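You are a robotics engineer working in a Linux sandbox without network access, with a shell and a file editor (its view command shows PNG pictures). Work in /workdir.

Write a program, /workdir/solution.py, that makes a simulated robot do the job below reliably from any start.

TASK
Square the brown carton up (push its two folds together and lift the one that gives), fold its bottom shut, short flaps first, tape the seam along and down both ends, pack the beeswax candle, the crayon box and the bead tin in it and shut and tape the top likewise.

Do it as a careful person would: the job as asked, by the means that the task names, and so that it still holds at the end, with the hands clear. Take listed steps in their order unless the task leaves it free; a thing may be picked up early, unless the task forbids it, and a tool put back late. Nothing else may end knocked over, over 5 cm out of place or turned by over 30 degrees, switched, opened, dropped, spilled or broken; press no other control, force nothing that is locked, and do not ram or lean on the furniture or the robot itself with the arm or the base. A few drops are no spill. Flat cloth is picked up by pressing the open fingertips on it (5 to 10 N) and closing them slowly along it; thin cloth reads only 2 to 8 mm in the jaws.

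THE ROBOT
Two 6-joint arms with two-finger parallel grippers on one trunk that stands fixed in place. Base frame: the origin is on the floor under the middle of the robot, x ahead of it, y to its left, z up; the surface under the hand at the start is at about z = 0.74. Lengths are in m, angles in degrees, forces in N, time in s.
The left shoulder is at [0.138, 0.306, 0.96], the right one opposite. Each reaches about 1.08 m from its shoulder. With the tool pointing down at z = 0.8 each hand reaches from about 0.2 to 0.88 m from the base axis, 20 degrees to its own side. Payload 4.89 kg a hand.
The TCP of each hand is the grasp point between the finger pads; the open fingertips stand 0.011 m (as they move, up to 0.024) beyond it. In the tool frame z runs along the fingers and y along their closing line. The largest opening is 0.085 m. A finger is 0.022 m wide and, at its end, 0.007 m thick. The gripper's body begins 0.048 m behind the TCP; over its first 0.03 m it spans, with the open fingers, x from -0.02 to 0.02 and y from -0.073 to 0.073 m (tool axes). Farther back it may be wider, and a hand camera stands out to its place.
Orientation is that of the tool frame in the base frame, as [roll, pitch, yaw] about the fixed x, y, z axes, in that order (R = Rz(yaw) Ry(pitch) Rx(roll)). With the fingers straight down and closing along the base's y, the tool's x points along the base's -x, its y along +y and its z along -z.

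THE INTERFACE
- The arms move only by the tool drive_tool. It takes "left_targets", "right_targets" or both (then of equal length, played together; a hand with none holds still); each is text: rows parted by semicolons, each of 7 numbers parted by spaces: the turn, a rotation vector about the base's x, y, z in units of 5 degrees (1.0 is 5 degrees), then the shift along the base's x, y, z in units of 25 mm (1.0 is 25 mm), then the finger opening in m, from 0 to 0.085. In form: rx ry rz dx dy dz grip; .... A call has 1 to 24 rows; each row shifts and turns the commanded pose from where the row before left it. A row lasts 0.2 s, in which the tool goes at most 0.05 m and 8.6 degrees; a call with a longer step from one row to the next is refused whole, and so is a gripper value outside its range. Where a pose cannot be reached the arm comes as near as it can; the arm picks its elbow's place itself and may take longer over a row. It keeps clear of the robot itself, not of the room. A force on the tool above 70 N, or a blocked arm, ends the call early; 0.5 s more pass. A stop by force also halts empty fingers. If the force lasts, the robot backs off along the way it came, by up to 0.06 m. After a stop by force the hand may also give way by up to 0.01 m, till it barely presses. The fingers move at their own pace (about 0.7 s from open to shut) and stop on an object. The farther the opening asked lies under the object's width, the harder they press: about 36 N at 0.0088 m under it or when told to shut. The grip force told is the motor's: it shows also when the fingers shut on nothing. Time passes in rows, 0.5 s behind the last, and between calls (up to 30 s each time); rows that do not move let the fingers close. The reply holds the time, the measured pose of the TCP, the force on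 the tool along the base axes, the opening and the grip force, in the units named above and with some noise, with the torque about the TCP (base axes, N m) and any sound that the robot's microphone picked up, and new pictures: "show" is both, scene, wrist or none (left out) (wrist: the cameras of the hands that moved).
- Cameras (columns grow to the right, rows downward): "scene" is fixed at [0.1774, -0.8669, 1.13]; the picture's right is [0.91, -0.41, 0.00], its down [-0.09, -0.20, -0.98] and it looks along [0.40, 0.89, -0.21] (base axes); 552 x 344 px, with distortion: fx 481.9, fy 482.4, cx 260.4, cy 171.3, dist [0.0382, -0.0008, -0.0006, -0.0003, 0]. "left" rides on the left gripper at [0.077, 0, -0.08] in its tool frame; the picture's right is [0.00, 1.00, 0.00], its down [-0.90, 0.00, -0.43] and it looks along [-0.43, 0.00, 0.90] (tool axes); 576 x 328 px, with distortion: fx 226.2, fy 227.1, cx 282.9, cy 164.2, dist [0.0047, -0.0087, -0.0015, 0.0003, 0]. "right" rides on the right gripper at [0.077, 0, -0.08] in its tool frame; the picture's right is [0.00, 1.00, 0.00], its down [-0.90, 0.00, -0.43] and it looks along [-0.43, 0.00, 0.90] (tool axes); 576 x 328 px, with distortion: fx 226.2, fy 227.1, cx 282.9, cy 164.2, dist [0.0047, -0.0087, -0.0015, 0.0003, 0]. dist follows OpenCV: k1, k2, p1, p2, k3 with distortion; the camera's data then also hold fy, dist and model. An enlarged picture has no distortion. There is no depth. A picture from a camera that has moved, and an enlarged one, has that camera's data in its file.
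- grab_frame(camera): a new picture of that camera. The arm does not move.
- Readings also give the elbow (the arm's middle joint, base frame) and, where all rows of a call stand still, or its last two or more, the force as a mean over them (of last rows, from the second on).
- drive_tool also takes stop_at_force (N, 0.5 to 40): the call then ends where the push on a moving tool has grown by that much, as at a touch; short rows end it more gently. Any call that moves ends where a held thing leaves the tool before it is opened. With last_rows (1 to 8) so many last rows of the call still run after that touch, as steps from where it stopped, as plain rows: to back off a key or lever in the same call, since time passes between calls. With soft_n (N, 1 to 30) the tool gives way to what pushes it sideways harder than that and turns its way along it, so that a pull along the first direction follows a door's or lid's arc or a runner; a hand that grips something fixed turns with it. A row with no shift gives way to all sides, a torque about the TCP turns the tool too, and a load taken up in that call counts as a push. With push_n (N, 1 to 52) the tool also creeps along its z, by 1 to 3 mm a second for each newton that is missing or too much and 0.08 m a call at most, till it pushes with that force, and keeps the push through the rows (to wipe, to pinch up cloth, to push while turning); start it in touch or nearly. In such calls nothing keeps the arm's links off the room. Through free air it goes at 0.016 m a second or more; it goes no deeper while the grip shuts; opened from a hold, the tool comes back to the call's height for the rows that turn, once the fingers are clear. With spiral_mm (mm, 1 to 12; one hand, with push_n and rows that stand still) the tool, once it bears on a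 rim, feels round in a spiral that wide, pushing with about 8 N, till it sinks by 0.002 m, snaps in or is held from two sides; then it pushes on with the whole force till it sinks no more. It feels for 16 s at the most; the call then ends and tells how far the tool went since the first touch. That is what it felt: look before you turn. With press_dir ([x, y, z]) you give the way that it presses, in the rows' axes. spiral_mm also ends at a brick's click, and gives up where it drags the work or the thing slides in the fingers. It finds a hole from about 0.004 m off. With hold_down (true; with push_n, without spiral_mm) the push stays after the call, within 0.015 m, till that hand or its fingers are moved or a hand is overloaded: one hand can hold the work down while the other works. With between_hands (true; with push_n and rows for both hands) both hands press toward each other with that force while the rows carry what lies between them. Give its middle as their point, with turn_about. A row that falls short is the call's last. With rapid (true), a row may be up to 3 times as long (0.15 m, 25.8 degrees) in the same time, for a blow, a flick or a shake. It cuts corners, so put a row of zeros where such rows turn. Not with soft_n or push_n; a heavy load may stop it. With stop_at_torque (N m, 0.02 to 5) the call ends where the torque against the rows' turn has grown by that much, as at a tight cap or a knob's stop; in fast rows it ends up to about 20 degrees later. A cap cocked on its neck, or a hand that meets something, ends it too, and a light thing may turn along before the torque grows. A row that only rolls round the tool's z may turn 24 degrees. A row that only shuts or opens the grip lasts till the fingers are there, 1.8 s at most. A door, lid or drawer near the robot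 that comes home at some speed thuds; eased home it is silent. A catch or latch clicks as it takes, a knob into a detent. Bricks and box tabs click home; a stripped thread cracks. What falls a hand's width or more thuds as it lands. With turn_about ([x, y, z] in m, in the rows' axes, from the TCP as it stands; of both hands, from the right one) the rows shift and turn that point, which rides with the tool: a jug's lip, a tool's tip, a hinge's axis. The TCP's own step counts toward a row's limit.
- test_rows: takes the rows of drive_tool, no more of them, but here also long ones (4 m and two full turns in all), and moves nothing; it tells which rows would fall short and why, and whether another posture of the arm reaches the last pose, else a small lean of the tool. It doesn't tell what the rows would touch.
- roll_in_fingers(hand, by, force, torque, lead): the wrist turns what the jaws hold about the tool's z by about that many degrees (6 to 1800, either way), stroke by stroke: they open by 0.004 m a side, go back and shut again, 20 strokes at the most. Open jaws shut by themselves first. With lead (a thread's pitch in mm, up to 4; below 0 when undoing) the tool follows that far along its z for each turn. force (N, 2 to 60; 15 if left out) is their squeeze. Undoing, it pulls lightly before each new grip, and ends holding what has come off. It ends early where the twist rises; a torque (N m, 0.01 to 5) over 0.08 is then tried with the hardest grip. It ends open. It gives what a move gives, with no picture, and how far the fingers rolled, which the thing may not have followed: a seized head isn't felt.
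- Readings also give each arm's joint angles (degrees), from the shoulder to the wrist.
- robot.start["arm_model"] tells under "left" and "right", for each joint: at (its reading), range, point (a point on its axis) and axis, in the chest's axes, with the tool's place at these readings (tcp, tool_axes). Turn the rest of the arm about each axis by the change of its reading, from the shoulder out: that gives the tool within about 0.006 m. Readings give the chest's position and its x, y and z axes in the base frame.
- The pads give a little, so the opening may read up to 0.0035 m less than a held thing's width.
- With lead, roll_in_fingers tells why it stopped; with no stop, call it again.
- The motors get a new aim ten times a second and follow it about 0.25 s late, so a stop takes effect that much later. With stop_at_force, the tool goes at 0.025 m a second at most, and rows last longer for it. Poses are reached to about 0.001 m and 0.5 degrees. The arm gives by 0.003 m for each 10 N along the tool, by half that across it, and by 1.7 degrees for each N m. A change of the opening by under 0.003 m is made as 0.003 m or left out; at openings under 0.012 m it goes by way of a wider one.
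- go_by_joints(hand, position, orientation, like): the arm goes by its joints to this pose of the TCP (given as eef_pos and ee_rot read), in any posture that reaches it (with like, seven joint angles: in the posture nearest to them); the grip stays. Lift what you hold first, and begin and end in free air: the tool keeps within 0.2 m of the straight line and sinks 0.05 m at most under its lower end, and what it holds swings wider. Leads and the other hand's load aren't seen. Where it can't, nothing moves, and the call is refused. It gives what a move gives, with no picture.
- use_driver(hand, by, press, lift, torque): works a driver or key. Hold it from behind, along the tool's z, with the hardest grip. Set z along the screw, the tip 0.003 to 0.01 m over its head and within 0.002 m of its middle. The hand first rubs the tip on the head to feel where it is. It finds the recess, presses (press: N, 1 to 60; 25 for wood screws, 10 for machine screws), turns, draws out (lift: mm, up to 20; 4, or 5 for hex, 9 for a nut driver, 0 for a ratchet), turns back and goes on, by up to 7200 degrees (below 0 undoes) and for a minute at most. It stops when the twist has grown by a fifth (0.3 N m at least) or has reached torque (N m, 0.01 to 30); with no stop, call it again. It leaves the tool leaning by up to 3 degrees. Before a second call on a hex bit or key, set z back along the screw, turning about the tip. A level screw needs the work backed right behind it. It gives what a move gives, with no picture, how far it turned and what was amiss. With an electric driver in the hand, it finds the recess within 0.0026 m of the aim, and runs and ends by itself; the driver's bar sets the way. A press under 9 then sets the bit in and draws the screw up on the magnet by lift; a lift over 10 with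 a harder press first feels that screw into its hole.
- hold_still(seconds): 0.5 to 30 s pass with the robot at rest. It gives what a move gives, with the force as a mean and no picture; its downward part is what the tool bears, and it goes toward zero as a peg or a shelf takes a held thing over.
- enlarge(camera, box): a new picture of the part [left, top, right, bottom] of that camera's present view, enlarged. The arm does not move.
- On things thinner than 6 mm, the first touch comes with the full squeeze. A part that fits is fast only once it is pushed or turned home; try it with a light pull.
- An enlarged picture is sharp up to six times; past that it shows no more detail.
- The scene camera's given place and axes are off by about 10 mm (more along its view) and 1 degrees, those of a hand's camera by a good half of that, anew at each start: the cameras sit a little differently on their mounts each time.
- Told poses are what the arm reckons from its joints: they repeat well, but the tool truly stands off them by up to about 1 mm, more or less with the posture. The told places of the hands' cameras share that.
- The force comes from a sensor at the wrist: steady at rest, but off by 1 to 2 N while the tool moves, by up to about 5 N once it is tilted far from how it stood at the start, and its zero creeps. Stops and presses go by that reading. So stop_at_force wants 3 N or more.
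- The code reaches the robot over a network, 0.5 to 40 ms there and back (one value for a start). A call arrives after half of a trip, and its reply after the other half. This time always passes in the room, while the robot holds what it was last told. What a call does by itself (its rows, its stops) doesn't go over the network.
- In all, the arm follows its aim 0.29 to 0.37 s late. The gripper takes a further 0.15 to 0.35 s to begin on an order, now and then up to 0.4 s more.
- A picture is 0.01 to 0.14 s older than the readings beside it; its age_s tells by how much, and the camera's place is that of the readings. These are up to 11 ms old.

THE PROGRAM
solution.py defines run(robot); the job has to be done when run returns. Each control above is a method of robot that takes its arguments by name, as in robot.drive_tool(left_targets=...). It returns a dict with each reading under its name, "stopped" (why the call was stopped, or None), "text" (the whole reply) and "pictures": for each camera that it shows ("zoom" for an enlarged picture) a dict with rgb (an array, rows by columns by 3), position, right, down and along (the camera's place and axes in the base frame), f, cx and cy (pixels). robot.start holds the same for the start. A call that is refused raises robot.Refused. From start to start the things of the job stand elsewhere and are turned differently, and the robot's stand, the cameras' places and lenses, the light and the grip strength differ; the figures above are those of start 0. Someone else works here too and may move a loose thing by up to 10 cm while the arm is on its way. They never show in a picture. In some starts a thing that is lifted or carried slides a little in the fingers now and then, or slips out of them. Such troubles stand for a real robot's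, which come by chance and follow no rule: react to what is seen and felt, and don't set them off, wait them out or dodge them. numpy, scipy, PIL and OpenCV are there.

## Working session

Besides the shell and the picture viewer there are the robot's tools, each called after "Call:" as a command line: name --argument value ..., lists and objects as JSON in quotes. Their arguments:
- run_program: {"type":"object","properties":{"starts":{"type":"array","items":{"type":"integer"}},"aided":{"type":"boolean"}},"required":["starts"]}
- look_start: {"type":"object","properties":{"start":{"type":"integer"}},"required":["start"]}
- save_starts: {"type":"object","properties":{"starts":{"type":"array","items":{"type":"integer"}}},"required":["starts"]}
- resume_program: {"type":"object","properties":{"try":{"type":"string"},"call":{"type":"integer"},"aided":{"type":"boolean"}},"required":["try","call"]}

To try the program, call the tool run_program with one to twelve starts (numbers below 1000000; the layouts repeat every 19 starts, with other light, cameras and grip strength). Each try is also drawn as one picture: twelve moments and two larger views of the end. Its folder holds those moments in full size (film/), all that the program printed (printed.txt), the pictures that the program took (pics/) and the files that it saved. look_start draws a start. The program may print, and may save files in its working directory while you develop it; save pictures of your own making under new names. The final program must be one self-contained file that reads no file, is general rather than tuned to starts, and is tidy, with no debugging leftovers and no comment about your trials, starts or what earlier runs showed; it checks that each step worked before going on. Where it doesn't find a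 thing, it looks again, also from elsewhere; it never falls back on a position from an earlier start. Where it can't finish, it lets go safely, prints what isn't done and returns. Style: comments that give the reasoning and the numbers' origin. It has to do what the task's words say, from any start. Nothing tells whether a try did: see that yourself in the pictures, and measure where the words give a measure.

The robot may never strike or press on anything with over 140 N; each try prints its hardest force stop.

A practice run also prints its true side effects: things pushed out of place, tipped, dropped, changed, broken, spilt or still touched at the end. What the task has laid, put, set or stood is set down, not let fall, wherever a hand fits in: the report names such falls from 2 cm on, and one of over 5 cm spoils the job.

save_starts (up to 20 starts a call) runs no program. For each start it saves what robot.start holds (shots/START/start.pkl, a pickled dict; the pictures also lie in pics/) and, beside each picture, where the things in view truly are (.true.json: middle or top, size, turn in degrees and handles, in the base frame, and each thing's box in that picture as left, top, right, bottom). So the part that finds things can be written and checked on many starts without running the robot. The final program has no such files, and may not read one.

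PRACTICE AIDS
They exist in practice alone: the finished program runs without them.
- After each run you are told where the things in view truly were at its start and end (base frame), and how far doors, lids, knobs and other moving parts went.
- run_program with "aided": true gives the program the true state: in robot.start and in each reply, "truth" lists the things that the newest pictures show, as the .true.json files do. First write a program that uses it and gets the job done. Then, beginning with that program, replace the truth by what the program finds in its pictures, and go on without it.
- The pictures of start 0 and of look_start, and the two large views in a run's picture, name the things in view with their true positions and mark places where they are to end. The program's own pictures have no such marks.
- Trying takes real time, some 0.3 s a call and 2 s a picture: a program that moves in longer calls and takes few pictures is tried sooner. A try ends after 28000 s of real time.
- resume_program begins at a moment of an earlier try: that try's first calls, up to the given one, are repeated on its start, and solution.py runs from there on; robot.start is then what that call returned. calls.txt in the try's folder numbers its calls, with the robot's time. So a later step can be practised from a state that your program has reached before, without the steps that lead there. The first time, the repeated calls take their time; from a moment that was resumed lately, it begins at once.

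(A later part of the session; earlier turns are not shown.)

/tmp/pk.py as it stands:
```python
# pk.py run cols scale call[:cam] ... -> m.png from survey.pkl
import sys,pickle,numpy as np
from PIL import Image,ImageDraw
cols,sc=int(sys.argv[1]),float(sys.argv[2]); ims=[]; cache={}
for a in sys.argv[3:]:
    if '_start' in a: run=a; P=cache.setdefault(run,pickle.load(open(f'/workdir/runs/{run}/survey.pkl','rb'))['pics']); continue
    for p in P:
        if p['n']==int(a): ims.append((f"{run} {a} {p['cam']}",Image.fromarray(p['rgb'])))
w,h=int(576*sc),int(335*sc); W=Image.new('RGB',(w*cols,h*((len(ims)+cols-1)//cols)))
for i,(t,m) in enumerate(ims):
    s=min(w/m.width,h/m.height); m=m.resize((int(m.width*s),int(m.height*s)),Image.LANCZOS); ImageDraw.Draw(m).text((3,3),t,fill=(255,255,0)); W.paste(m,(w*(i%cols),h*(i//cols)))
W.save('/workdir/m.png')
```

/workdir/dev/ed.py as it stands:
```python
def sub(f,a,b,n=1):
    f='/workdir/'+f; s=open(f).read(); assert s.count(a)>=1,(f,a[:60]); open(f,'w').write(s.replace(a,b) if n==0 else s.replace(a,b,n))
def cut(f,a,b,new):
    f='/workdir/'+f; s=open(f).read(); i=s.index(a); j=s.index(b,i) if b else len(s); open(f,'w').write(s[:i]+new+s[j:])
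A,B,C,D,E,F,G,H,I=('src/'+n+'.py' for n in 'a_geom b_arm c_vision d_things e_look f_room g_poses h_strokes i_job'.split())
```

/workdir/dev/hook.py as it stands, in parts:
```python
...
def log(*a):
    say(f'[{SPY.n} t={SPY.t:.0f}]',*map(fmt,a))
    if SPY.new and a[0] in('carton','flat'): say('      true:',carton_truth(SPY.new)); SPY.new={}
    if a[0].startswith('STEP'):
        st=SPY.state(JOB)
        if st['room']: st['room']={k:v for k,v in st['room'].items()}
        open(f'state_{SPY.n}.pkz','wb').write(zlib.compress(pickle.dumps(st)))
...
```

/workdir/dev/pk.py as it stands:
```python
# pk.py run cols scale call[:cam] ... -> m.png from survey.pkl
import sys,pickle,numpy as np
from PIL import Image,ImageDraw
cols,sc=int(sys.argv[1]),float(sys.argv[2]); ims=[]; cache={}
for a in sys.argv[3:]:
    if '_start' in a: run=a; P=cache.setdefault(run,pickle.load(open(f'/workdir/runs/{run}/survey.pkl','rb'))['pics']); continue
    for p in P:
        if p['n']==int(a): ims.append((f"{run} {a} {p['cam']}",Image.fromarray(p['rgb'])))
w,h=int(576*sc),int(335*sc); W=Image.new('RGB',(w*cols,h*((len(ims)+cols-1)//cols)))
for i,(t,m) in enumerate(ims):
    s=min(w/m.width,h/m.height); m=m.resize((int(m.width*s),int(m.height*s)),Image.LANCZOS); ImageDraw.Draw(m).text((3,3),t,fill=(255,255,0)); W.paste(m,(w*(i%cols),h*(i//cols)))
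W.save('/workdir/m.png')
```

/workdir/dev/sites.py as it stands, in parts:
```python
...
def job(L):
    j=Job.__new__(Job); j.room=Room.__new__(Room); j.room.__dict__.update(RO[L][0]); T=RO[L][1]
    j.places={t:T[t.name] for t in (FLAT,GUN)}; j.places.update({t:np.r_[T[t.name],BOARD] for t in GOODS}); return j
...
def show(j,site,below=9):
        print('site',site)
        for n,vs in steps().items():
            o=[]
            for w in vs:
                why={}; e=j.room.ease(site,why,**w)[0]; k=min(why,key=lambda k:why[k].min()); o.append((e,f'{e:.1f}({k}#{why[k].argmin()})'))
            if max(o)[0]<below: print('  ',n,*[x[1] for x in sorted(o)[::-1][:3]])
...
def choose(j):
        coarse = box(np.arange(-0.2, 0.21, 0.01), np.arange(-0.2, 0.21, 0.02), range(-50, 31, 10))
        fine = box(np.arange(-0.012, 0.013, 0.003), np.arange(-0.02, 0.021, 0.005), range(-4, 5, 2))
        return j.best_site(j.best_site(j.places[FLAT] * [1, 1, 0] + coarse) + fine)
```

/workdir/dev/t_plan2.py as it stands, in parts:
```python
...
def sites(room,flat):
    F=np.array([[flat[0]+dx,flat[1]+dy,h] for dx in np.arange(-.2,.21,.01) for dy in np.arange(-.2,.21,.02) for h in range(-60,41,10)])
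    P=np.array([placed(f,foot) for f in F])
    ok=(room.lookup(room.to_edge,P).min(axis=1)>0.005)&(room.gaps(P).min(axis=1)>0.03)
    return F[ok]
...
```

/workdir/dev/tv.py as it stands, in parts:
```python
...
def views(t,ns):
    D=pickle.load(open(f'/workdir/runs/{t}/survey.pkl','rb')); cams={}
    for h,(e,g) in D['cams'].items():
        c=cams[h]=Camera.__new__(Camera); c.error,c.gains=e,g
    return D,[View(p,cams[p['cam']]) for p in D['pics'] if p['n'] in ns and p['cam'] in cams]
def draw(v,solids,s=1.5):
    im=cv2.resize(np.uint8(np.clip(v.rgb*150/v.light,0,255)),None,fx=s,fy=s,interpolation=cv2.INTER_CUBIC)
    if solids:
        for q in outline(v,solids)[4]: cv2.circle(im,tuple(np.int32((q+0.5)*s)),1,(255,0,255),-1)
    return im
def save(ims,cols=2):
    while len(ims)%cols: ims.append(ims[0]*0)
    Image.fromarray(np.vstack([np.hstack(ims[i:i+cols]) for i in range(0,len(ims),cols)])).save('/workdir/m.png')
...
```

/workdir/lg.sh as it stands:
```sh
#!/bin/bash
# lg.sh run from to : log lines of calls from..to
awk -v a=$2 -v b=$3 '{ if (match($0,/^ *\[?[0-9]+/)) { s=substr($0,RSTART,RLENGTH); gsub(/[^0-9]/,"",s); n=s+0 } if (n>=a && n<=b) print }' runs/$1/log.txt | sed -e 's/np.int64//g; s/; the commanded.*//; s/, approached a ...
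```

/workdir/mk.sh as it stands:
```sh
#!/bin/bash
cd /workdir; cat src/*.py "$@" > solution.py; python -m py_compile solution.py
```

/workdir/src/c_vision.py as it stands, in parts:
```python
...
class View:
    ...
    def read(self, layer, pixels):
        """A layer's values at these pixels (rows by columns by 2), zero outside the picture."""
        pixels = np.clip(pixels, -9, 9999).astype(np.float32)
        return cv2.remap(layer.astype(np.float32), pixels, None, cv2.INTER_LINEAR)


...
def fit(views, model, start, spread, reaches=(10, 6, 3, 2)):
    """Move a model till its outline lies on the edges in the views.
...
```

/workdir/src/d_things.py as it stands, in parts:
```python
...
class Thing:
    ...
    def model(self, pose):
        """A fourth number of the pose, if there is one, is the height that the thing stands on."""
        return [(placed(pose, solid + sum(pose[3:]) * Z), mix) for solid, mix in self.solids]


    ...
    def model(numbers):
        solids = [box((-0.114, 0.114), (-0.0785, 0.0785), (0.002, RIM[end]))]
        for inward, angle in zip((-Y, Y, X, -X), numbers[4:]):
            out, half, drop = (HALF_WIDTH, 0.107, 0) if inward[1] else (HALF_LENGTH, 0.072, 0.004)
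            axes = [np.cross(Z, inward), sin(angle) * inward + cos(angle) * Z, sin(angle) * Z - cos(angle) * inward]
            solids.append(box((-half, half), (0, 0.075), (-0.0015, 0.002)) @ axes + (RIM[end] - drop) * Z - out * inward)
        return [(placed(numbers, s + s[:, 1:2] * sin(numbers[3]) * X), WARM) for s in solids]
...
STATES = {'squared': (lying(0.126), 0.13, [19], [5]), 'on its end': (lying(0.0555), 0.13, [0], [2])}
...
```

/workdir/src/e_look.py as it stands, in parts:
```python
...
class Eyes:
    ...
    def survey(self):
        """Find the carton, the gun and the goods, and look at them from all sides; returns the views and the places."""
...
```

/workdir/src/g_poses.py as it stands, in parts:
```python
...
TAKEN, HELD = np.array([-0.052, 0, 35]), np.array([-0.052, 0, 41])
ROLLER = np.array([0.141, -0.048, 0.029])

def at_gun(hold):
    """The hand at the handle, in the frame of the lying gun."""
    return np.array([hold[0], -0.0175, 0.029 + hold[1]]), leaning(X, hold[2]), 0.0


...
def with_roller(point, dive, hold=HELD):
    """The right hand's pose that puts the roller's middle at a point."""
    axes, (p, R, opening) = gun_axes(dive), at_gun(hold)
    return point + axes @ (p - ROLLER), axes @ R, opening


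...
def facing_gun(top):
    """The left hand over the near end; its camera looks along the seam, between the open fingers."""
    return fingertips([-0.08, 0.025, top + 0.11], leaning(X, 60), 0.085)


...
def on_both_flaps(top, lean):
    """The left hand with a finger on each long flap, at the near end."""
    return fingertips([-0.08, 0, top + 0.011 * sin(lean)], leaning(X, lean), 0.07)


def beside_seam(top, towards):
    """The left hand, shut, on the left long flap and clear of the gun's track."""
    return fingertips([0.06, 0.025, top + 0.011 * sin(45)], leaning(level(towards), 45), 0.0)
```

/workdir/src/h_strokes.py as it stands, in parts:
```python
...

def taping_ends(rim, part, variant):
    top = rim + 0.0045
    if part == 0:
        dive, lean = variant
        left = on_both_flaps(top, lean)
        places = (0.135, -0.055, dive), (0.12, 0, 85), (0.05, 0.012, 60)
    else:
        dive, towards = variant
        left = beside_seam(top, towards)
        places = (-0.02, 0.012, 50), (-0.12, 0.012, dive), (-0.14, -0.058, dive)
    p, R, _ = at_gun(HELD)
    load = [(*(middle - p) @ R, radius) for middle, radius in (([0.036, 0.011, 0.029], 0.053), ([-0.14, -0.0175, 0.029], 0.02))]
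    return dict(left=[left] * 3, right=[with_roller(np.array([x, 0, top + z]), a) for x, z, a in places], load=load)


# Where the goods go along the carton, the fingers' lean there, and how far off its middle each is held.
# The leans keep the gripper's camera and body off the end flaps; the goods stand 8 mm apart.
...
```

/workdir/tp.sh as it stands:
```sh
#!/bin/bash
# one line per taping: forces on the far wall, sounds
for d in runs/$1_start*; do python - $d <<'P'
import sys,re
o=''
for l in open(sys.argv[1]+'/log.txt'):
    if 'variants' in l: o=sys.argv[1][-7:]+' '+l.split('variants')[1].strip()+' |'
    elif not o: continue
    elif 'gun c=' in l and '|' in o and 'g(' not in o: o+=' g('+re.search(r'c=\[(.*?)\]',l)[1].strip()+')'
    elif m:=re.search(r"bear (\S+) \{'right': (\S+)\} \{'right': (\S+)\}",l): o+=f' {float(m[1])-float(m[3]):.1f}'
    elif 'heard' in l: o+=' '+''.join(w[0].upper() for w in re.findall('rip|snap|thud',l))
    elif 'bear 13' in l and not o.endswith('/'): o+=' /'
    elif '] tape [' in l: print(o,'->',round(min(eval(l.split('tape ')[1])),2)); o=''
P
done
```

```bash
cd /workdir && cat runs/057_start40/log.txt | cut -c1-260; python dev/pk.py 2 1.3 057_start40 173 175 177 179; ./lg.sh 055_start40 120 190 200
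```

```text
[[-0.9455 -0.0393  0.3232]
 [ 0.2927  0.3322  0.8967]
 [-0.1426  0.9424 -0.3026]]
   [173] down true: backT=1 backW=92 c=[0.639, 0.134, 0.866] yaw=172.0 tilt=90
       true hold [-0.0515 -0.0071 6.2] [0.584, -0.451, 0.802] -21.0 107
[173 t=318]  |l p=0.5077,0.5632,1.1095 e=-0.0,0.2,-0.5 a=0.2 F=-0.6,0.1,-0.4 w=85.3 |r p=0.5194,-0.4267,0.8092 e=0.0,0.0,0.0 a=0.0 F=-1.3,1.1,-3.1 w=22.0
   [175] open true: backT=1 backW=92 c=[0.639, 0.134, 0.866] yaw=172.0 tilt=90
       true hold [-0.0421 -0.0084 2.6] [0.578, -0.463, 0.796] -32.0 90
[175 t=319]  |l p=0.5076,0.5633,1.1095 e=-0.1,0.3,-0.5 a=0.2 F=-0.1,0.0,-0.4 w=85.3 |r p=0.5194,-0.4267,0.8091 e=0.0,0.0,-0.1 a=0.0 F=-1.5,1.3,-0.2 w=47.5
   [177] back true: c=[0.639, 0.134, 0.866] yaw=172.0 tilt=90
       true hold [-0.0581 -0.0052 18.9] [0.572, -0.479, 0.812] -15.0 90
[177 t=321]  |l p=0.5076,0.5632,1.1095 e=-0.1,0.2,-0.5 a=0.2 F=-0.5,0.0,-0.1 w=85.3 |r p=0.5066,-0.4624,0.8514 e=0.1,0.2,0.1 a=0.1 F=-1.1,1.0,-0.1 w=47.5
   [179] up true: c=[0.639, 0.134, 0.866] yaw=172.0 tilt=90
       true hold [-0.0634 -0.0023 33.3] [0.57, -0.471, 0.971] -9.0 97
[179 t=323]  |l p=0.5077,0.5632,1.1095 e=-0.0,0.2,-0.5 a=0.2 F=-0.8,0.3,-0.1 w=85.3 |r p=0.5061,-0.4627,1.0405 e=-0.4,-0.1,0.5 a=0.9 F=-1.6,1.0,-4.0 w=48.5
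    120 heard: rip, rip
[121 t=232] bear 6 {'right': 6} {'right': -1.0}
[121 t=232] slid [-0.0546, -0.0027, 43.7836]
    122 heard: rip
[124 t=239] bear 6 {'right': 6} {'right': 3.4337}
    125 heard: rip
[125 t=241] bear 6 {'right': 9.4337} {'right': 0.7629}
    126 heard: rip
[127 t=243] bear 6 {'right': 10.1967} {'right': 1.0704}
    128 heard: rip
[129 t=246] bear 6 {'right': 11.267} {'right': 1.4757}
[130 t=247] bear 6 {'right': 12.7427} {'right': -0.2968}
[132 t=250] bear 6 {'right': 12.4459} {'right': 1.5507}
[133 t=251] bear 6 {'right': 13.9966} {'right': -0.3317}
   [134] near true: backB=90 backT=1 backW=92 frontB=90 leftB=90 leftT=0 leftW=88 rightB=90 rightT=0 rightW=88 
       true hold [-0.0541 -0.0010 43.0] [0.43, 0.094, 0.991] -11.0 90
[134 t=251]  |l p=0.6927,0.0886,0.9426 e=0.9,0.0,4.8 a=0.6 F=-0.8,-6.0,13.9 w=0.0 |r p=0.3788,0.1046,1.0131 e=-3.4,0.9,-0.5 a=2.4 F=-7.9,2.2,-2.6 w=22.5
    135 heard: snap
    137 heard: thud
    137 stopped in row 15 (right hand): the held thing left the tool
[138 t=263] MISHAP tape the bottom the tape gun has slipped out of the fingers
[145 t=269] carton bottom folded [0.6261, 0.0588, -8.2305, 1.8111, 77.1327, 78.5854, 87.0067, 86.7723] 0.9159
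      true: backB=90 backT=1 backW=92 frontB=90 leftB=90 leftT=0 leftW=88 rightB=90 rightT=0 rightW=88 c=[0.639, 0.134, 0.866] yaw=172.0 tilt=90
[145 t=269] carton bottom shut [0.6267, 0.0587, -8.2451, 1.7089, 89.5441, 89.4551, 90.0, 90.0023] 0.9148
[157 t=289] tape [1.3, 1.31, 1.31, 1.33, 1.29, 1.26, 1.29, 1.35, 1.31, 1.35, 1.34, 1.15, 1.08, 1.03, 1.29, 1.33, 1.32]
[157 t=289] STEP put the gun back after taping the bottom
[159 t=294] measure tape gun [0.4485, -0.4462, 171.1528] [0.0073, -0.0095, 3.1528] 0.6364
[159 t=294] measure tape gun [0.632, -0.476, -7.3469] [0.0008, 0.0007, 4.6531] 0.7931
[159 t=294] measure tape gun [0.3987, -0.1259, 74.974] [0.0025, 0.0058, 8.974] 0.3162
[159 t=294] recognise tape gun [[[0.4485, -0.4462, 171.1528], 0.4704], [[0.632, -0.476, -7.3469], 0.9361], [[0.3987, -0.1259, 74.974], 0.441]]
[161 t=297] measure tape gun [0.4497, -0.4538, 172.7679] [0.0077, 0.0022, -1.2321] 0.8639
[161 t=297] measure tape gun [0.6317, -0.4777, -7.295] [-0.0003, -0.0017, -1.295] 1.0
[161 t=297] measure tape gun [0.4683, -0.5978, 0.1988] [-0.0187, -0.0168, 0.1988] 0.2692
[161 t=297] recognise tape gun [[[0.4497, -0.4538, 172.7679], 0.5293], [[0.6317, -0.4777, -7.295], 0.9979], [[0.4683, -0.5978, 0.1988], 0.4303]]
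[161 t=297] place for gun [0.5867, -0.4477, -17.295] 1.2684
[164 t=302] measure tape gun [0.6311, -0.4765, -7.1866] [-0.0006, 0.0012, 0.1084] 0.9187
[164 t=302] measure tape gun [0.6314, -0.4766, -7.2006] [-0.0003, 0.0011, 0.0944] 0.9694
[167 t=309] gripped tape gun 0.022
    171 stopped in row 9 (right hand): the force on the tool changed by as much as was asked
[172 t=318] lowered True [-0.0005, 0.0001, 0.0053]
    176 heard: thud, thud, thud, thud
[177 t=326] measure tape gun [0.3623, -0.3622, 30.0403] [-0.0044, -0.0045, 0.0403] 0.0
[177 t=326] measure tape gun [0.4433, -0.5712, -0.4944] [-0.0133, 0.0065, -0.4944] 0.0
[177 t=326] measure tape gun [0.4517, -0.5976, -0.4859] [0.005, -0.0199, -0.4859] 0.1803
[177 t=326] recognise tape gun [[[0.3623, -0.3622, 30.0403], 0.0538], [[0.4433, -0.5712, -0.4944], 0.3493], [[0.4517, -0.5976, -0.4859], 0.4036]]
[179 t=328] measure tape gun [0.2798, -0.5237, -113.9921] [-0.0019, -0.001, 0.0079] 0.6667
[179 t=328] measure tape gun [0.3556, -0.4285, -30.139] [-0.0111, 0.0042, -0.139] 1.0
[179 t=328] measure tape gun [0.3492, -0.4165, -39.6258] [0.0025, 0.0162, 20.3742] 0.1852
[179 t=328] recognise tape gun [[[0.2798, -0.5237, -113.9921], 0.274], [[0.3556, -0.4285, -30.139], 0.7098], [[0.3492, -0.4165, -39.6258], 0.4453]]
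[181 t=331] measure tape gun [0.1254, -0.4429, 30.4525] [-0.0053, 0.0006, 0.4525] 0.0
[181 t=331] measure tape gun [0.2247, -0.3585, -2.9295] [-0.0009, 0.025, -2.9295] 0.0
[181 t=331] measure tape gun [0.2277, -0.421, 3.2975] [0.007, -0.0026, 3.2975] 0.0562
[181 t=331] recognise tape gun [[[0.1254, -0.4429, 30.4525], 0.0515], [[0.2247, -0.3585, -2.9295], 0.3495], [[0.2277, -0.421, 3.2975], 0.3664]]
[183 t=334] measure tape gun [0.4816, -0.5623, -90.5007] [-0.0051, 0.0004, -0.5007] 0.0
[183 t=334] measure tape gun [0.5956, -0.5724, -0.7168] [0.0189, 0.0103, -0.7168] 0.4167
[183 t=334] measure tape gun [0.5622, -0.5952, -3.4899] [-0.0045, -0.0174, -3.4899] 0.2544
[183 t=334] recognise tape gun [[[0.4816, -0.5623, -90.5007], 0.0471], [[0.5956, -0.5724, -0.7168], 0.4743], [[0.5622, -0.5952, -3.4899], 0.4258]]
[185 t=338] measure tape gun [0.3766, -0.2635, 67.0453] [-0.0101, -0.0008, 1.0453] 0.2039
[185 t=338] measure tape gun [0.3978, -0.061, 89.5012] [0.0161, 0.0267, -0.4988] 0.8125
[185 t=338] measure tape gun [0.3959, -0.0824, 73.4717] [0.0142, 0.0103, 19.4717] 0.2882
[185 t=338] recognise tape gun [[[0.3766, -0.2635, 67.0453], 0.1039], [[0.3978, -0.061, 89.5012], 0.593], [[0.3959, -0.0824, 73.4717], 0.4358]]
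[187 t=342] measure tape gun [0.367, -0.6513, 30.4641] [-0.0047, 0.0014, 0.4641] 0.0
[187 t=342] measure tape gun [0.4717, -0.6127, 0.0] [0.0, 0.0, 0.0] 0.0
[187 t=342] measure tape gun [0.4701, -0.6139, -2.3168] [-0.0016, 0.0138, 27.6832] 0.2069
[187 t=342] recognise tape gun [[[0.367, -0.6513, 30.4641], 0.0467], [[0.4717, -0.6127, 0.0], 0.3495], [[0.4701, -0.6139, -2.3168], 0.4116]]
[187 t=342] MISHAP put the gun back after taping the bottom the tape gun is not to be seen
```

View /workdir/m.png

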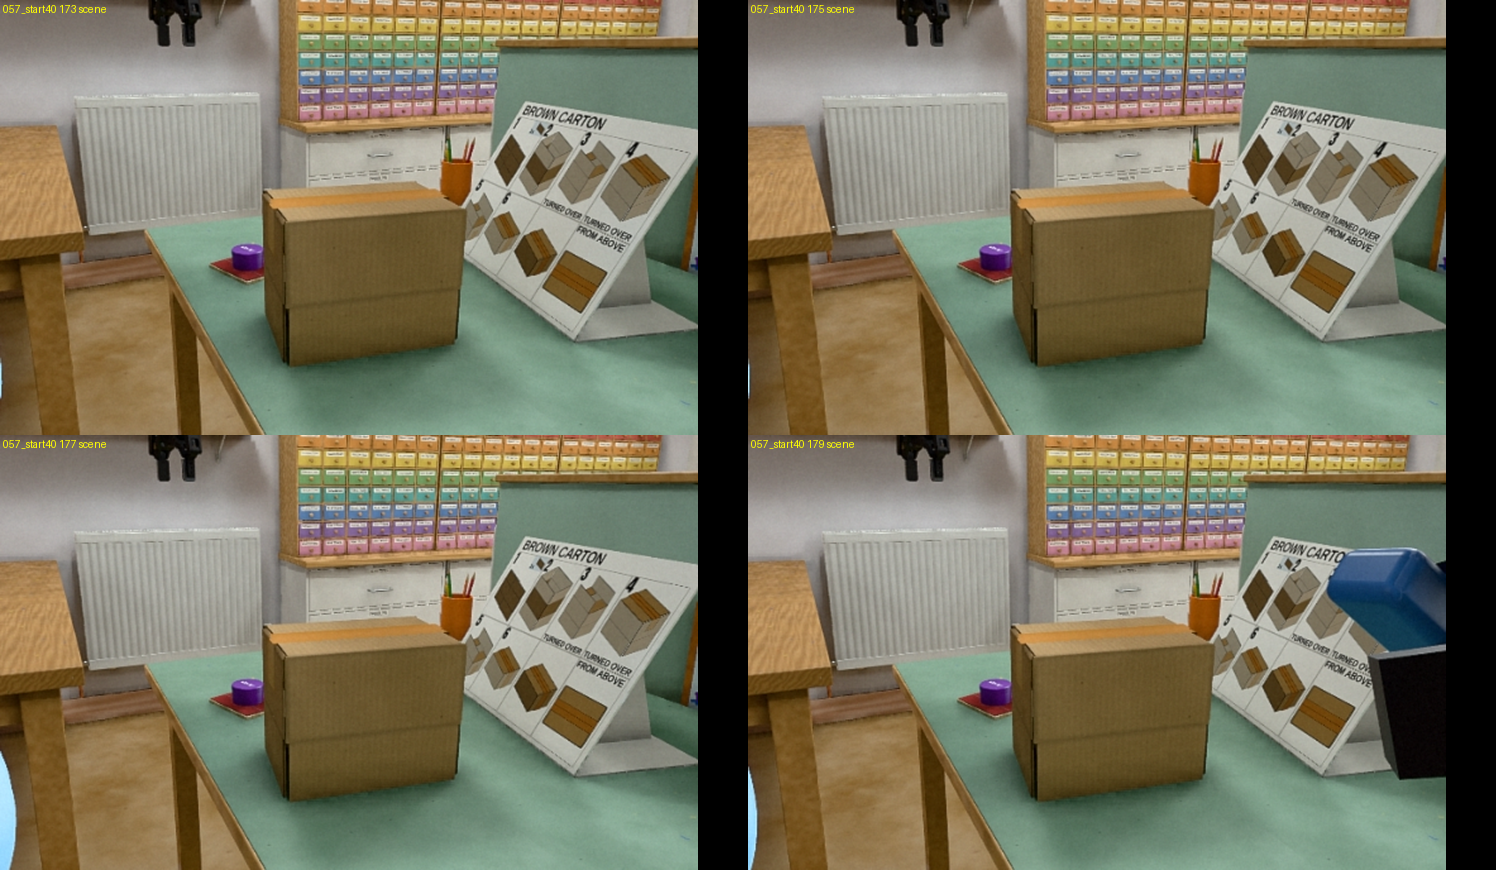

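```bash
cd /workdir && ./tp.sh 055; grep -H -E 'MISHAP' runs/0{39,43,4[4-9],5[0-5]}_start*/log.txt | cut -c6-150; cat dev/sites.py
```

```text
start38 100 40 25 -90 | 3.2 5.0 R 4.7 R 5.6 R 0.5 0.4 5.5 R 4.4 8.1 4.9 RR / R 7.9 7.5 7.6 5.6 RRRR 6.9 4.1 R 4.5 4.1 6.4 R 5.5 R 5.5 6.3 S -> 1.12
start38 90 40 38 -90 | R 5.9 SR 5.4 R 5.7 R 1.1 0.5 5.0 RR 7.5 4.7 6.8 RR / R 7.8 7.1 RR 6.4 R 1.7 R 4.8 5.5 R 6.0 R 5.3 SR 6.0 S -> 1.01
start40 100 40 38 -90 | 5.8 R 4.9 R 4.6 6.8 R 1.0 0.1 7.2 4.7 6.8 RR 3.7 7.4 7.1 RR / 7.2 6.4 RR 7.0 R 2.6 R 5.2 R 4.9 R 4.5 6.3 4.4 6.3 S T -> 1.03
start45 100 40 25 -90 | 6.3 R 4.4 6.4 R 4.8 R 0.0 0.6 4.5 6.3 RR 6.4 RR / 9.2 R 6.8 RRR 7.4 6.7 0.6 2.1 R 3.8 5.2 5.1 R 5.5 R 5.6 S -> 1.01
start45 100 40 38 -90 | R 6.5 SR 4.9 R 5.8 R -0.7 -0.5 5.0 RR 6.3 RR / R 9.3 6.9 RR 6.7 R 2.3 R 4.4 5.5 R 5.3 5.8 RSR 5.8 S -> 0.99
start48 100 40 25 -90 | 5.3 R 4.8 R 5.4 R -0.3 -0.4 4.3 5.9 RR 6.2 RR / R 8.8 6.5 RRR 6.0 R 2.8 R 4.5 5.0 R 5.9 R 6.6 5.3 S -> 1.12
start48 100 40 38 -90 | R 5.4 SR 4.4 5.1 R 5.8 R -0.1 0.0 6.4 RR 6.1 RR / R 7.4 5.9 RR 7.4 5.9 R 5.0 R 4.8 5.2 R 5.9 SR 6.4 S -> 1.09
start52 100 40 25 -90 | -> 0.0
start52 100 40 25 -90 | 4.5 5.1 R 4.7 R 5.1 0.1 0.8 3.7 R 7.0 RR 4.1 7.9 4.5 7.3 6.8 RR / 6.9 RR 7.0 R R 3.8 4.7 6.2 R 4.9 R 6.4 4.9 S -> 1.09
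start52 100 40 38 -90 | R 3.5 4.8 SR 5.0 R 4.4 6.0 R -0.3 0.1 6.5 RR 7.0 RR / R 7.5 5.9 RR 5.8 R 3.0 R 4.3 5.3 R 5.6 R 5.3 SR 5.2 S -> 1.02
start53 100 40 25 -90 | 4.3 4.3 4.9 R 5.5 R 4.8 R 0.5 7.7 7.0 RR 4.5 7.4 5.1 RR / 8.1 5.6 RRR 6.8 R 2.8 R 4.6 4.9 R 5.2 R 5.3 5.0 S -> 1.03
start53 100 40 38 -90 | 3.6 R 4.4 5.1 SR 5.3 R 5.0 R 0.7 0.9 7.9 5.0 RR 7.3 5.2 RR / R 7.8 6.6 RR 6.7 R 2.8 R 4.3 5.4 R 5.3 R 4.7 5.4 SR 5.2 S -> 0.98
start54 100 40 38 -90 | 5.2 R 4.8 R 5.1 R 1.1 1.0 2.3 8.0 4.9 RR 7.4 5.3 RR R / 8.7 7.3 6.8 RRR 6.1 2.4 4.1 R 5.9 R 5.5 5.5 R 6.5 S -> 1.11
start54 100 40 38 -90 | R 4.6 5.5 SR 4.9 R 5.1 R 0.5 0.4 4.1 7.3 4.6 8.0 4.3 S -> 0.0
start54 100 40 38 -90 | R 6.4 SR 5.0 R 5.0 R 0.0 0.4 7.1 RR 4.2 8.0 4.7 7.0 RR R / 7.8 7.2 5.7 RR 5.5 R 2.8 R 4.5 5.7 R 6.2 R 5.1 SR 6.6 S -> 1.11
start55 100 40 25 -90 | -> 0.0
start55 100 40 25 -90 | 4.5 5.6 R 5.2 R 5.3 R 1.0 7.2 6.5 RR 6.6 RR / 8.5 6.4 RRRR 7.2 6.6 0.4 3.0 R 5.0 R 5.3 R 5.7 6.7 S -> 0.96
start55 100 40 38 -90 | R 4.3 5.5 SR 4.4 5.4 R 5.2 R -0.2 -0.2 6.9 RR 6.8 RR / R 7.1 RR 7.1 R R 4.3 6.0 R 5.4 R 5.8 SR 5.4 S -> 1.02
start56 100 40 25 -90 | 5.7 R 4.3 5.8 R 4.9 R 0.5 0.6 3.0 7.4 7.2 5.2 RR 4.7 8.0 4.8 7.1 RRR / 7.5 7.2 6.9 RRRR 7.5 6.4 0.7 3.1 R 5.8 R 5.4 6.2 R 4.9 S -> 0.94
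start56 100 40 38 -90 | R 4.6 5.3 SR 5.2 R 5.5 R 0.3 0.2 7.2 6.9 R 3.7 R 7.4 4.5 8.1 4.5 6.5 RR R / 7.5 6.1 RR 5.0 R 2.8 R 4.6 5.6 R 6.3 R 5.8 SR 5.8 S -> 0.78
start65 90 40 38 -90 | 4.7 R 5.4 R 4.3 5.7 R 0.6 1.4 7.5 7.2 4.3 6.7 RR 4.4 8.4 4.5 6.7 RR / 7.8 6.5 RRR 6.9 2.3 3.5 R 4.1 6.0 R 5.6 5.5 R 6.1 S -> 0.9
start70 90 40 38 -90 | 8.1 6.2 5.1 5.3 8.6 7.1 6.4 6.3 -> 0.0
start70 100 40 38 -90 | 5.5 R 4.8 R 5.4 R -0.3 0.5 8.5 6.4 RR 6.4 RR / 7.0 RR 6.3 R 3.1 R 4.2 4.7 5.1 R 5.9 R 6.0 6.4 S -> 1.15
start70 90 40 38 -90 | R 4.5 5.6 SR 4.5 5.9 R 5.7 R -0.5 -0.1 7.4 6.4 RR 6.6 RR / R 8.3 6.2 RR 6.3 R R 4.9 R 5.5 R 5.9 SR 5.6 S -> 1.05
043_start23/log.txt:[271 t=501] MISHAP tape the top a hand does not meet the carton where it was seen
043_start23/log.txt:[300 t=551] MISHAP put the gun back after taping the top the tape gun has slipped out of the fingers
043_start23/log.txt:[311 t=568] MISHAP put the gun back after taping the top the right hand does not reach its goal
043_start23/log.txt:[319 t=577] MISHAP put the gun back after taping the top the right hand does not reach its goal
043_start23/log.txt:[327 t=587] MISHAP put the gun back after taping the top the right hand does not reach its goal
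043_start23/log.txt:[335 t=597] MISHAP put the gun back after taping the top the right hand does not reach its goal
043_start27/log.txt:[84 t=156] MISHAP tape the bottom the tape gun has slipped out of the fingers
043_start27/log.txt:[108 t=194] MISHAP tape the bottom the left hand does not reach its goal
043_start27/log.txt:[129 t=238] MISHAP tape the bottom the tape gun is not where it was seen
043_start27/log.txt:[360 t=682] MISHAP tape the top the right hand does not reach its goal
043_start27/log.txt:[386 t=733] MISHAP put the gun back after taping the top the tape gun has slipped out of the fingers
043_start27/log.txt:[403 t=763] MISHAP put the gun back after taping the top the tape gun is not where it was seen
043_start27/log.txt:[417 t=786] MISHAP put the gun back after taping the top the tape gun is not where it was seen
043_start27/log.txt:[426 t=799] MISHAP put the gun back after taping the top stopped in row 2 (right hand): the force on the tool passed its limi
043_start27/log.txt:[440 t=821] MISHAP put the gun back after taping the top the tape gun is not where it was seen
043_start32/log.txt:[167 t=311] MISHAP pack the beeswax candle the beeswax candle has slipped out of the fingers
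043_start32/log.txt:[265 t=494] MISHAP pack the bead tin the left hand does not reach its goal
043_start32/log.txt:[275 t=511] MISHAP pack the bead tin the left hand does not reach its goal
043_start32/log.txt:[285 t=528] MISHAP pack the bead tin the left hand does not reach its goal
043_start32/log.txt:[295 t=545] MISHAP pack the bead tin the left hand does not reach its goal
043_start32/log.txt:[305 t=562] MISHAP pack the bead tin the left hand does not reach its goal
049_start40/log.txt:[330 t=616] MISHAP tape the top the tape gun has slipped out of the fingers
049_start41/log.txt:[223 t=416] MISHAP pack the bead tin the fingers have missed the bead tin
049_start45/log.txt:[20 t=38] MISHAP square the carton the flat carton is not where it was seen
049_start45/log.txt:[36 t=53] MISHAP square the carton the flat carton is not where it was seen
049_start45/log.txt:[52 t=68] MISHAP square the carton the flat carton is not where it was seen
049_start45/log.txt:[68 t=83] MISHAP square the carton the flat carton is not where it was seen
049_start45/log.txt:[84 t=98] MISHAP square the carton the flat carton is not where it was seen
049_start48/log.txt:[175 t=327] MISHAP tape the bottom the tape gun has slipped out of the fingers
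055_start40/log.txt:[138 t=263] MISHAP tape the bottom the tape gun has slipped out of the fingers
055_start40/log.txt:[187 t=342] MISHAP put the gun back after taping the bottom the tape gun is not to be seen
055_start45/log.txt:[189 t=354] MISHAP pack the beeswax candle the beeswax candle has slipped out of the fingers
055_start50/log.txt:[88 t=165] MISHAP tape the bottom the tape gun has slipped out of the fingers
055_start52/log.txt:[82 t=150] MISHAP tape the bottom the right hand does not reach its goal
055_start54/log.txt:[298 t=544] MISHAP tape the top a hand does not meet the carton where it was seen
055_start55/log.txt:[81 t=151] MISHAP tape the bottom the right hand does not reach its goal
055_start56/log.txt:[250 t=459] MISHAP pack the crayon box the crayon box has slipped out of the fingers
055_start56/log.txt:[289 t=522] MISHAP pack the bead tin the fingers have missed the bead tin
055_start56/log.txt:[350 t=631] MISHAP tape the top the tape gun does not sit in the fingers as it should
055_start65/log.txt:[104 t=189] MISHAP tape the bottom the right hand does not reach its goal
055_start70/log.txt:[114 t=206] MISHAP tape the bottom the tape does not catch
import sys,os; os.chdir('/tmp'); sys.path.insert(0,'/workdir')
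import solution as S
from solution import *
RO=pickle.load(open('/workdir/dev/rooms.pkl','rb')); sites=pickle.load(open('/workdir/dev/sites.pkl','rb'))
S.log=lambda *a:print(*map(fmt,a))
def job(L):
    j=Job.__new__(Job); j.room=Room.__new__(Room); j.room.__dict__.update(RO[L][0]); T=RO[L][1]
    j.places={t:T[t.name] for t in (FLAT,GUN)}; j.places.update({t:np.r_[T[t.name],BOARD] for t in GOODS}); return j
def steps():
        steps = {f'tape {e} {part}':[taping_ends(rim, part, v) for v in variants] for e,rim in RIM.items() for part, variants in enumerate(TAPINGS)}
        steps.update({f'roll {heights}':[ends(rolling(*heights, slope)) for slope in SLOPES] for heights in ((0.1135, 0.0555), (0.12, 0.12))})
        steps['sq']=[ends(squaring(lean)) for lean in (0, 30)]
        steps.update({f'crease {e}':[ends(creasing(rim, variant)) for variant in CREASINGS] for e,rim in RIM.items()}); return steps
def show(j,site,below=9):
        print('site',site)
        for n,vs in steps().items():
            o=[]
            for w in vs:
                why={}; e=j.room.ease(site,why,**w)[0]; k=min(why,key=lambda k:why[k].min()); o.append((e,f'{e:.1f}({k}#{why[k].argmin()})'))
            if max(o)[0]<below: print('  ',n,*[x[1] for x in sorted(o)[::-1][:3]])
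if __name__=='__main__':
  for L in map(int,sys.argv[1:]):
    j=job(L); t=time.time(); j.site=j.choose_site(); print(L,time.time()-t); show(j,j.site,1.0)
def choose(j):
        coarse = box(np.arange(-0.2, 0.21, 0.01), np.arange(-0.2, 0.21, 0.02), range(-50, 31, 10))
        fine = box(np.arange(-0.012, 0.013, 0.003), np.arange(-0.02, 0.021, 0.005), range(-4, 5, 2))
        return j.best_site(j.best_site(j.places[FLAT] * [1, 1, 0] + coarse) + fine)
```

```bash
cd /workdir && ./lg.sh 055_start65 92 125 190 | grep -v -E 'measure|recognise|true'; cat /tmp/t24.py; cat dev/tv.py; grep -n -B3 -A3 'Error\|Traceback\|File' runs/055_start65/log.txt | tail -20 | cut -c1-200
```

```text
[95 t=174] gripped tape gun 0.022
[100 t=183] carton bottom folded [0.6553, -0.3315, 1.9211, 1.3849, 45.7197, 45.2146, 87.0024, 87.0039] 0.8344
[100 t=183] STEP gun
    102 right hand out of reach: row 1 (row 1: the arm would meet the other arm; short by 0.019 m and 4.0 degrees)
    103 right hand out of reach: row 1 (row 1: the arm would meet the other arm; short by 0.036 m and 7.0 degrees)
    104 right hand out of reach: row 1 (row 1: the arm would meet the other arm; short by 0.036 m and 7.0 degrees)
[104 t=189] MISHAP tape the bottom the right hand does not reach its goal
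    105 left hand out of reach: row 1 (row 1: the arm would meet the other arm; short by 0.013 m and 0.0 degrees)
    111 stopped in row 10 (right hand): the force on the tool changed by as much as was asked
[112 t=202] lowered True [0.0001, 0.0001, -0.0013]
[118 t=211] carton bottom folded [0.6554, -0.3303, 2.3736, 2.1921, 48.084, 48.4699, 86.9417, 86.7139] 0.7519
[118 t=211] carton bottom shut [0.6556, -0.3305, 2.5435, 2.34, 89.8712, 89.9643, 89.9995, 89.9868] 0.6623
import sys,re,glob; sys.path.insert(0,'/workdir/dev')
from tv import *
ims=[]
for d in sorted(glob.glob(f'/workdir/runs/{sys.argv[1]}*')):
  t=d.split('/')[-1]; ns=[int(n) for n in re.findall(r'\[(\d+) t=\d+\] hold',open(d+'/log.txt').read())]; D,V=views(t,ns)
  for v,p in zip(V,[p for p in D['pics'] if p['n'] in ns and p['cam'] in HANDS]):
    r=p['reading']; model=partial(gun_in_hand,(np.array(r['right_eef_pos']),Rotation.from_euler('xyz',r['right_ee_rot'],degrees=True).as_matrix()))
    h,c=fit([v],model,HELD,(0.008,0.004,5),(16,10,6,3,2)); print(t,p['n'],h,c); ims.append(draw(v,[s for s,_ in model(h)],2.2)[200:,450:750])
save(ims,min(6,len(ims)))
import sys,os; os.chdir('/tmp'); sys.path.insert(0,'/workdir')
from solution import *
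from PIL import Image
def views(t,ns):
    D=pickle.load(open(f'/workdir/runs/{t}/survey.pkl','rb')); cams={}
    for h,(e,g) in D['cams'].items():
        c=cams[h]=Camera.__new__(Camera); c.error,c.gains=e,g
    return D,[View(p,cams[p['cam']]) for p in D['pics'] if p['n'] in ns and p['cam'] in cams]
def draw(v,solids,s=1.5):
    im=cv2.resize(np.uint8(np.clip(v.rgb*150/v.light,0,255)),None,fx=s,fy=s,interpolation=cv2.INTER_CUBIC)
    if solids:
        for q in outline(v,solids)[4]: cv2.circle(im,tuple(np.int32((q+0.5)*s)),1,(255,0,255),-1)
    return im
def save(ims,cols=2):
    while len(ims)%cols: ims.append(ims[0]*0)
    Image.fromarray(np.vstack([np.hstack(ims[i:i+cols]) for i in range(0,len(ims),cols)])).save('/workdir/m.png')
if __name__=='__main__':
    ims=[]
    for s,n in ((19,31),(21,43),(27,41),(34,42),(25,31),(32,42)):
        D,V=views(f'039_start{s}',(n-1,n)); model,h,nums,sp=STATES['squared']; e=np.r_[D['job']['site'],nums]
        for st in (e,sweep(V,model,e,0.12)):
            f,c,d=fit(V,model,st,[0.015,0.015,5,*sp]); print(s,f,c)
        if s in(19,34): ims+=[draw(v,[x for x,_ in model(f)],1.2) for v in V]
    save(ims)
278-    424 right hand out of reach, approached as far as the arm can: row 6 (row 6: joint 6 at its end (1 is at the shoulder); short by 0.02 m and 1.0 degrees)
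279-    425 right hand out of reach, approached as far as the arm can: row 2 (row 2: joint 6 at its end (1 is at the shoulder); short by 0.02 m and 1.0 degrees)
280-    426 right hand out of reach, approached as far as the arm can: row 1 (row 1: joint 6 at its end (1 is at the shoulder); short by 0.011 m and 2.0 degrees)
281:Traceback (most recent call last):
282:  File "solution.py", line 1817, in run
283:  File "solution.py", line 1833, in main
284:  File "solution.py", line 1730, in do
285:  File "solution.py", line 1616, in is_taped
286:  File "solution.py", line 265, in travel
287:  File "solution.py", line 216, in move
288:  File "solution.py", line 252, in drive
289-<run_path>.OutOfReach: the right hand does not reach its goal
290-
```

```bash
cd /workdir && ./mk.sh dev/hook.py && cat > /tmp/t30.py <<'E'
import sys,re,glob; sys.path.insert(0,'/workdir/dev')
from tv import *
ims=[]
for d in sorted(glob.glob(f'/workdir/runs/{sys.argv[1]}*')):
  t=d.split('/')[-1]; L=open(d+'/log.txt').read()
  for m in re.finditer(r'\[(\d+) t=\d+\] hold',L):
    n=int(m[1]); c=list(re.finditer(r'carton (\w+ \w+) (\[.*?\]) ',L[:m.start()]))[-1]; st=c[1]; nums=np.array(eval(c[2]))
    D,V=views(t,[n]); model,_,shape,spread=STATES[st]
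    out=[]
    for off in ((0,0,0),(0.01,0.01,4),(-0.02,0,0)):
        e=nums.copy(); e[:3]+=off
        f,cf=fit(V,model,e,[0.015,0.015,5,*spread],(24,16,10,6,3,2)); out.append(((f-nums)[:3]*[1000,1000,1],round(cf,2)))
    print(t,n,st,*[f'{np.round(a,0)} {b}' for a,b in out])
    if len(ims)<6: ims.append(draw(V[0],[s for s,_ in model(nums)],0.9))
save(ims,3)
E
python /tmp/t30.py 055
```

```text
055_start38 78 bottom folded [-2.  1.  0.] 0.550000011920929 [-2.  1.  0.] 0.5400000214576721 [-2.  1.  0.] 0.5600000023841858
055_start38 276 top folded [1. 1. 0.] 0.5799999833106995 [1. 1. 0.] 0.5899999737739563 [0. 1. 0.] 0.5799999833106995
055_start40 87 bottom folded [0. 0. 0.] 0.550000011920929 [0. 0. 0.] 0.550000011920929 [-2.  1.  0.] 0.550000011920929
055_start45 78 bottom folded [3. 2. 0.] 0.5600000023841858 [3. 2. 0.] 0.5600000023841858 [3. 2. 0.] 0.5600000023841858
055_start45 294 top folded [ 8. -0.  0.] 0.6399999856948853 [ 8. -0.  0.] 0.6299999952316284 [ 8. -0.  0.] 0.6299999952316284
055_start48 90 bottom folded [ 1. -0.  0.] 0.4300000071525574 [ 2. -0.  0.] 0.4300000071525574 [ 1. -0.  0.] 0.4300000071525574
055_start48 282 top folded [10. -0.  0.] 0.5699999928474426 [10. -0.  0.] 0.5600000023841858 [ 8. -0. -0.] 0.5699999928474426
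055_start52 78 bottom folded [-1.  0.  0.] 0.49000000953674316 [-1.  0.  0.] 0.47999998927116394 [-1.  0.  0.] 0.49000000953674316
055_start52 127 bottom folded [-8.  0.  0.] 0.6600000262260437 [-5.  0.  0.] 0.6499999761581421 [-9.  0.  0.] 0.6499999761581421
055_start52 325 top folded [7. 0. 0.] 0.5400000214576721 [7. 0. 0.] 0.550000011920929 [5. 0. 0.] 0.550000011920929
055_start53 90 bottom folded [4. 1. 0.] 0.41999998688697815 [4. 1. 0.] 0.4099999964237213 [4. 1. 0.] 0.4099999964237213
055_start53 290 top folded [9. 1. 0.] 0.44999998807907104 [9. 0. 0.] 0.44999998807907104 [8. 1. 0.] 0.44999998807907104
055_start54 79 bottom folded [-3. -0.  0.] 0.5199999809265137 [-3. -0.  0.] 0.5400000214576721 [-4. -0. -0.] 0.5199999809265137
055_start54 277 top folded [-3. -0. -0.] 0.6499999761581421 [-2. -0. -0.] 0.6399999856948853 [-3. -0. -0.] 0.6600000262260437
055_start54 342 top shut [ 4. -0. -0.] 0.7799999713897705 [-1. -0. -0.] 0.8199999928474426 [-2. -0. -0.] 0.8100000023841858
055_start55 77 bottom folded [-1.  1.  0.] 0.6000000238418579 [-1.  1.  0.] 0.6000000238418579 [-1.  1.  0.] 0.6000000238418579
055_start55 126 bottom folded [-8.  1.  0.] 0.6200000047683716 [-2.  1.  0.] 0.6100000143051147 [-8.  1.  0.] 0.6000000238418579
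055_start55 321 top folded [1. 0. 0.] 0.6399999856948853 [1. 0. 0.] 0.6399999856948853 [1. 0. 0.] 0.6299999952316284
055_start56 114 bottom folded [-2.  1.  0.] 0.550000011920929 [-2.  1.  0.] 0.5600000023841858 [-2.  1.  0.] 0.5600000023841858
055_start56 350 top folded [ 1. -0. -0.] 0.6200000047683716 [ 1. -0. -0.] 0.6100000143051147 [-0. -0. -0.] 0.6200000047683716
055_start56 392 top folded [ 2. -1. -0.] 0.6000000238418579 [ 3. -1. -0.] 0.6000000238418579 [ 2. -1. -0.] 0.6100000143051147
055_start65 145 bottom folded [-9.  2.  0.] 0.6299999952316284 [-9.  2.  0.] 0.6299999952316284 [-10.   2.   0.] 0.6299999952316284
055_start65 358 top folded [0. 2. 0.] 0.6000000238418579 [0. 2. 0.] 0.6000000238418579 [-0.  2.  0.] 0.6000000238418579
055_start70 91 bottom folded [ 3. 17.  7.] 0.5699999928474426 [ 3. 17.  7.] 0.5799999833106995 [ 2. 17.  7.] 0.5799999833106995
055_start70 159 bottom folded [-2.  1.  1.] 0.550000011920929 [ 9. -1.  1.] 0.5400000214576721 [-9.  1.  1.] 0.550000011920929
055_start70 404 top folded [-3.  1.  0.] 0.5199999809265137 [-3.  1.  0.] 0.5400000214576721 [-3.  1.  0.] 0.5199999809265137
```

```bash
cd /workdir && cat > /tmp/ed1.py <<'E'
import sys; sys.path.insert(0,'/workdir/dev')
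from ed import *
sub(G,'''ROLLER = np.array([0.141, -0.048, 0.029])''','''ROLLER = np.array([0.141, -0.048, 0.029])''')
cut(H,'def taping_ends(','# Where the goods go','''def before_taping(top):
    """The gun's way to where its hold is measured: in from the right, behind the flaps, which have sprung back."""
    return [with_roller(np.array([0.135, y, top + 0.06]), 72) for y in (-0.14, 0)]


def taping_ends(rim, part, variant):
    """The outermost poses of the taping's far part (0) and near part (1)."""
    top = rim + 0.0045
    if part == 0:
        dive, lean = variant
        left = [facing_gun(top)] * 2 + [on_both_flaps(top, lean)] * 3
        right, places = before_taping(top), ((0.135, -0.06, dive), (0.128, 0.006, dive), (0.05, 0.012, 60))
    else:
        dive, towards = variant
        left = [beside_seam(top, towards)] * 3
        right, places = [], ((-0.02, 0.012, 50), (-0.12, 0.012, dive), (-0.14, -0.058, dive))
    p, R, _ = at_gun(HELD)
    load = [(*(middle - p) @ R, radius) for middle, radius in (([0.036, 0.011, 0.029], 0.053), ([-0.14, -0.0175, 0.029], 0.02))]
    return dict(left=left, right=right + [with_roller(np.array([x, 0, top + z]), a) for x, z, a in places], load=load)


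''')
E
cp -r src /tmp/src_057 && python /tmp/ed1.py && ./mk.sh dev/hook.py && cat > /tmp/t31.py <<'E'
import sys; sys.path.insert(0,'/workdir/dev')
from sites import *
S.log=lambda *a:None
for L in map(int,sys.argv[1:]):
    j=job(L); old=np.array(sites[L]) if L in sites else None
    s=choose(j); print('L',L,'old',old,end=' '); show(j,s,1.0)
E
python /tmp/t31.py 0 1 2 3 4 5 6 7 8 9 > /tmp/o1 2>&1 & python /tmp/t31.py 10 11 12 13 14 15 16 17 18 > /tmp/o2 2>&1; wait; cat /tmp/o1 /tmp/o2 | cut -c1-170
```

```text
L 0 old [0.645  0.0905 0.    ] site [0.639  0.1005 0.    ]
L 1 old [0.5963 0.1226 0.    ] site [0.6023 0.1226 0.    ]
L 2 old [  0.6332   0.0647 -10.    ] site [  0.6302   0.0597 -10.    ]
L 3 old [0.5914 0.099  0.    ] site [0.5894 0.089  0.    ]
L 4 old [0.6386 0.0573 0.    ] site [0.6416 0.0673 0.    ]
L 5 old [  0.6485   0.0351 -10.    ] site [ 0.6455  0.0401 -8.    ]
L 6 old [0.5545 0.1503 0.    ] site [0.5485 0.1503 2.    ]
L 7 old [0.5958 0.0842 0.    ] site [0.5898 0.0842 0.    ]
L 8 old [ 0.6551 -0.344   0.    ] site [ 0.6611 -0.329   0.    ]
   tape bottom 0 0.4(arms#2) 0.2(arms#2) -4.2(arms#3)
   tape top 1 0.4(right reach#2) 0.4(right reach#2) -3.0(right itself#2)
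   roll (0.1135, 0.0555) 0.9(right reach#3) -0.3(left table#3) -1.0(right things#8)
   roll (0.12, 0.12) 0.9(right things#8) 0.9(right reach#3) 0.2(left table#3)
   crease bottom 0.6(arms#0) 0.6(arms#0) -1.7(arms#0)
L 9 old [0.6794 0.056  0.    ] site [0.6764 0.061  0.    ]
L 10 old [0.6246 0.062  0.    ] site [0.6276 0.072  0.    ]
L 11 old [  0.5952   0.0964 -10.    ] site [0.5822 0.1114 0.    ]
L 12 old [0.544  0.0527 0.    ] site [0.547  0.0527 0.    ]
L 13 old [ 0.7371 -0.1093  0.    ] site [ 0.7391 -0.1093 -4.    ]
L 14 old [0.6326 0.0797 0.    ] site [0.6356 0.0897 0.    ]
L 15 old [  0.5925   0.0906 -10.    ] site [ 0.6095  0.1156 -2.    ]
L 16 old [0.5664 0.1693 0.    ] site [0.5674 0.1843 2.    ]
L 17 old [0.6295 0.1175 0.    ] site [0.6265 0.1125 0.    ]
L 18 old [  0.6388   0.105  -10.    ] site [ 0.6298  0.1    -6.    ]
```

```bash
cd /workdir && cat > /tmp/t32.py <<'E'
import glob,pickle,numpy as np,sys
for d in sorted(glob.glob('/workdir/runs/0[345]*_start*')):
    try: D=pickle.load(open(d+'/survey.pkl','rb'))
    except Exception: continue
    last={}; o=[]
    for p in D['pics']:
        for k,t in p.get('truth',{}).items():
            if 'flap' in k or 'wall' in k or 'fold' in k: continue
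            c=np.array(t.get('centre',t.get('top',[0,0,0])))
            if k in last and 0.015<np.linalg.norm(c-last[k][1]) and abs(c[2]-last[k][1][2])<0.002 and np.linalg.norm(c-last[k][1])<0.13: o.append(f'{k[:14]} {last[k][0]}-{p["n"]} {np.linalg.norm(c-last[k][1]):.2f}')
            last[k]=p['n'],c
    if o: print(d[14:],'; '.join(o)[:200])
E
python /tmp/t32.py
```

```text
Traceback (most recent call last):
  File "/tmp/t32.py", line 7, in <module>
    for k,t in p.get('truth',{}).items():
               ^^^^^^^^^^^^^^^^^^^^^^^
AttributeError: 'list' object has no attribute 'items'
```

```bash
cd /workdir && sed -i "s/runs\/0\[345\]\*_start/runs\/0[45]*_start/; s/p.get('truth',{}).items()/(p.get('truth') or {}).items()/" /tmp/t32.py && python /tmp/t32.py
```

```text
041_start21 blue tape gun 92-94 0.13
043_start23 brown carton 78-108 0.02; brown carton i 78-108 0.02
043_start27 brown carton 17-28 0.06; brown carton i 17-28 0.04; blue tape gun 379-392 0.11; brown carton 397-403 0.03; brown carton 411-417 0.03; brown carton 425-431 0.02
043_start31 brown carton 12-25 0.06; brown carton i 17-25 0.07
043_start32 brown carton 17-27 0.05; brown carton i 17-27 0.05
043_start34 brown carton 17-26 0.07; brown carton i 17-26 0.07
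046_start21 blue tape gun 94-107 0.02
049_start40 brown carton i 17-27 0.04; brown carton 12-30 0.02
049_start41 bead tin 219-229 0.06
049_start46 brown carton 17-28 0.06; brown carton i 17-28 0.05; blue tape gun 77-90 0.04
049_start48 brown carton 17-29 0.04; brown carton i 17-29 0.04
049_start51 brown carton 17-29 0.05; brown carton i 17-29 0.04
055_start40 brown carton i 17-26 0.04; brown carton 12-29 0.02
055_start48 brown carton 17-28 0.04; brown carton i 17-28 0.04
055_start50 brown carton 17-26 0.05; brown carton i 17-26 0.07
055_start52 brown carton i 78-97 0.02
055_start53 brown carton 17-25 0.05; brown carton i 17-25 0.05
055_start56 bead tin 285-295 0.05
055_start65 brown carton 17-25 0.07; beeswax candle 17-25 0.02; brown carton i 17-25 0.05; blue tape gun 76-89 0.05
055_start70 brown carton 17-29 0.05; brown carton i 17-29 0.04; brown carton i 88-91 0.02; brown carton 88-96 0.02; brown carton 96-129 0.03; brown carton i 96-129 0.05
```

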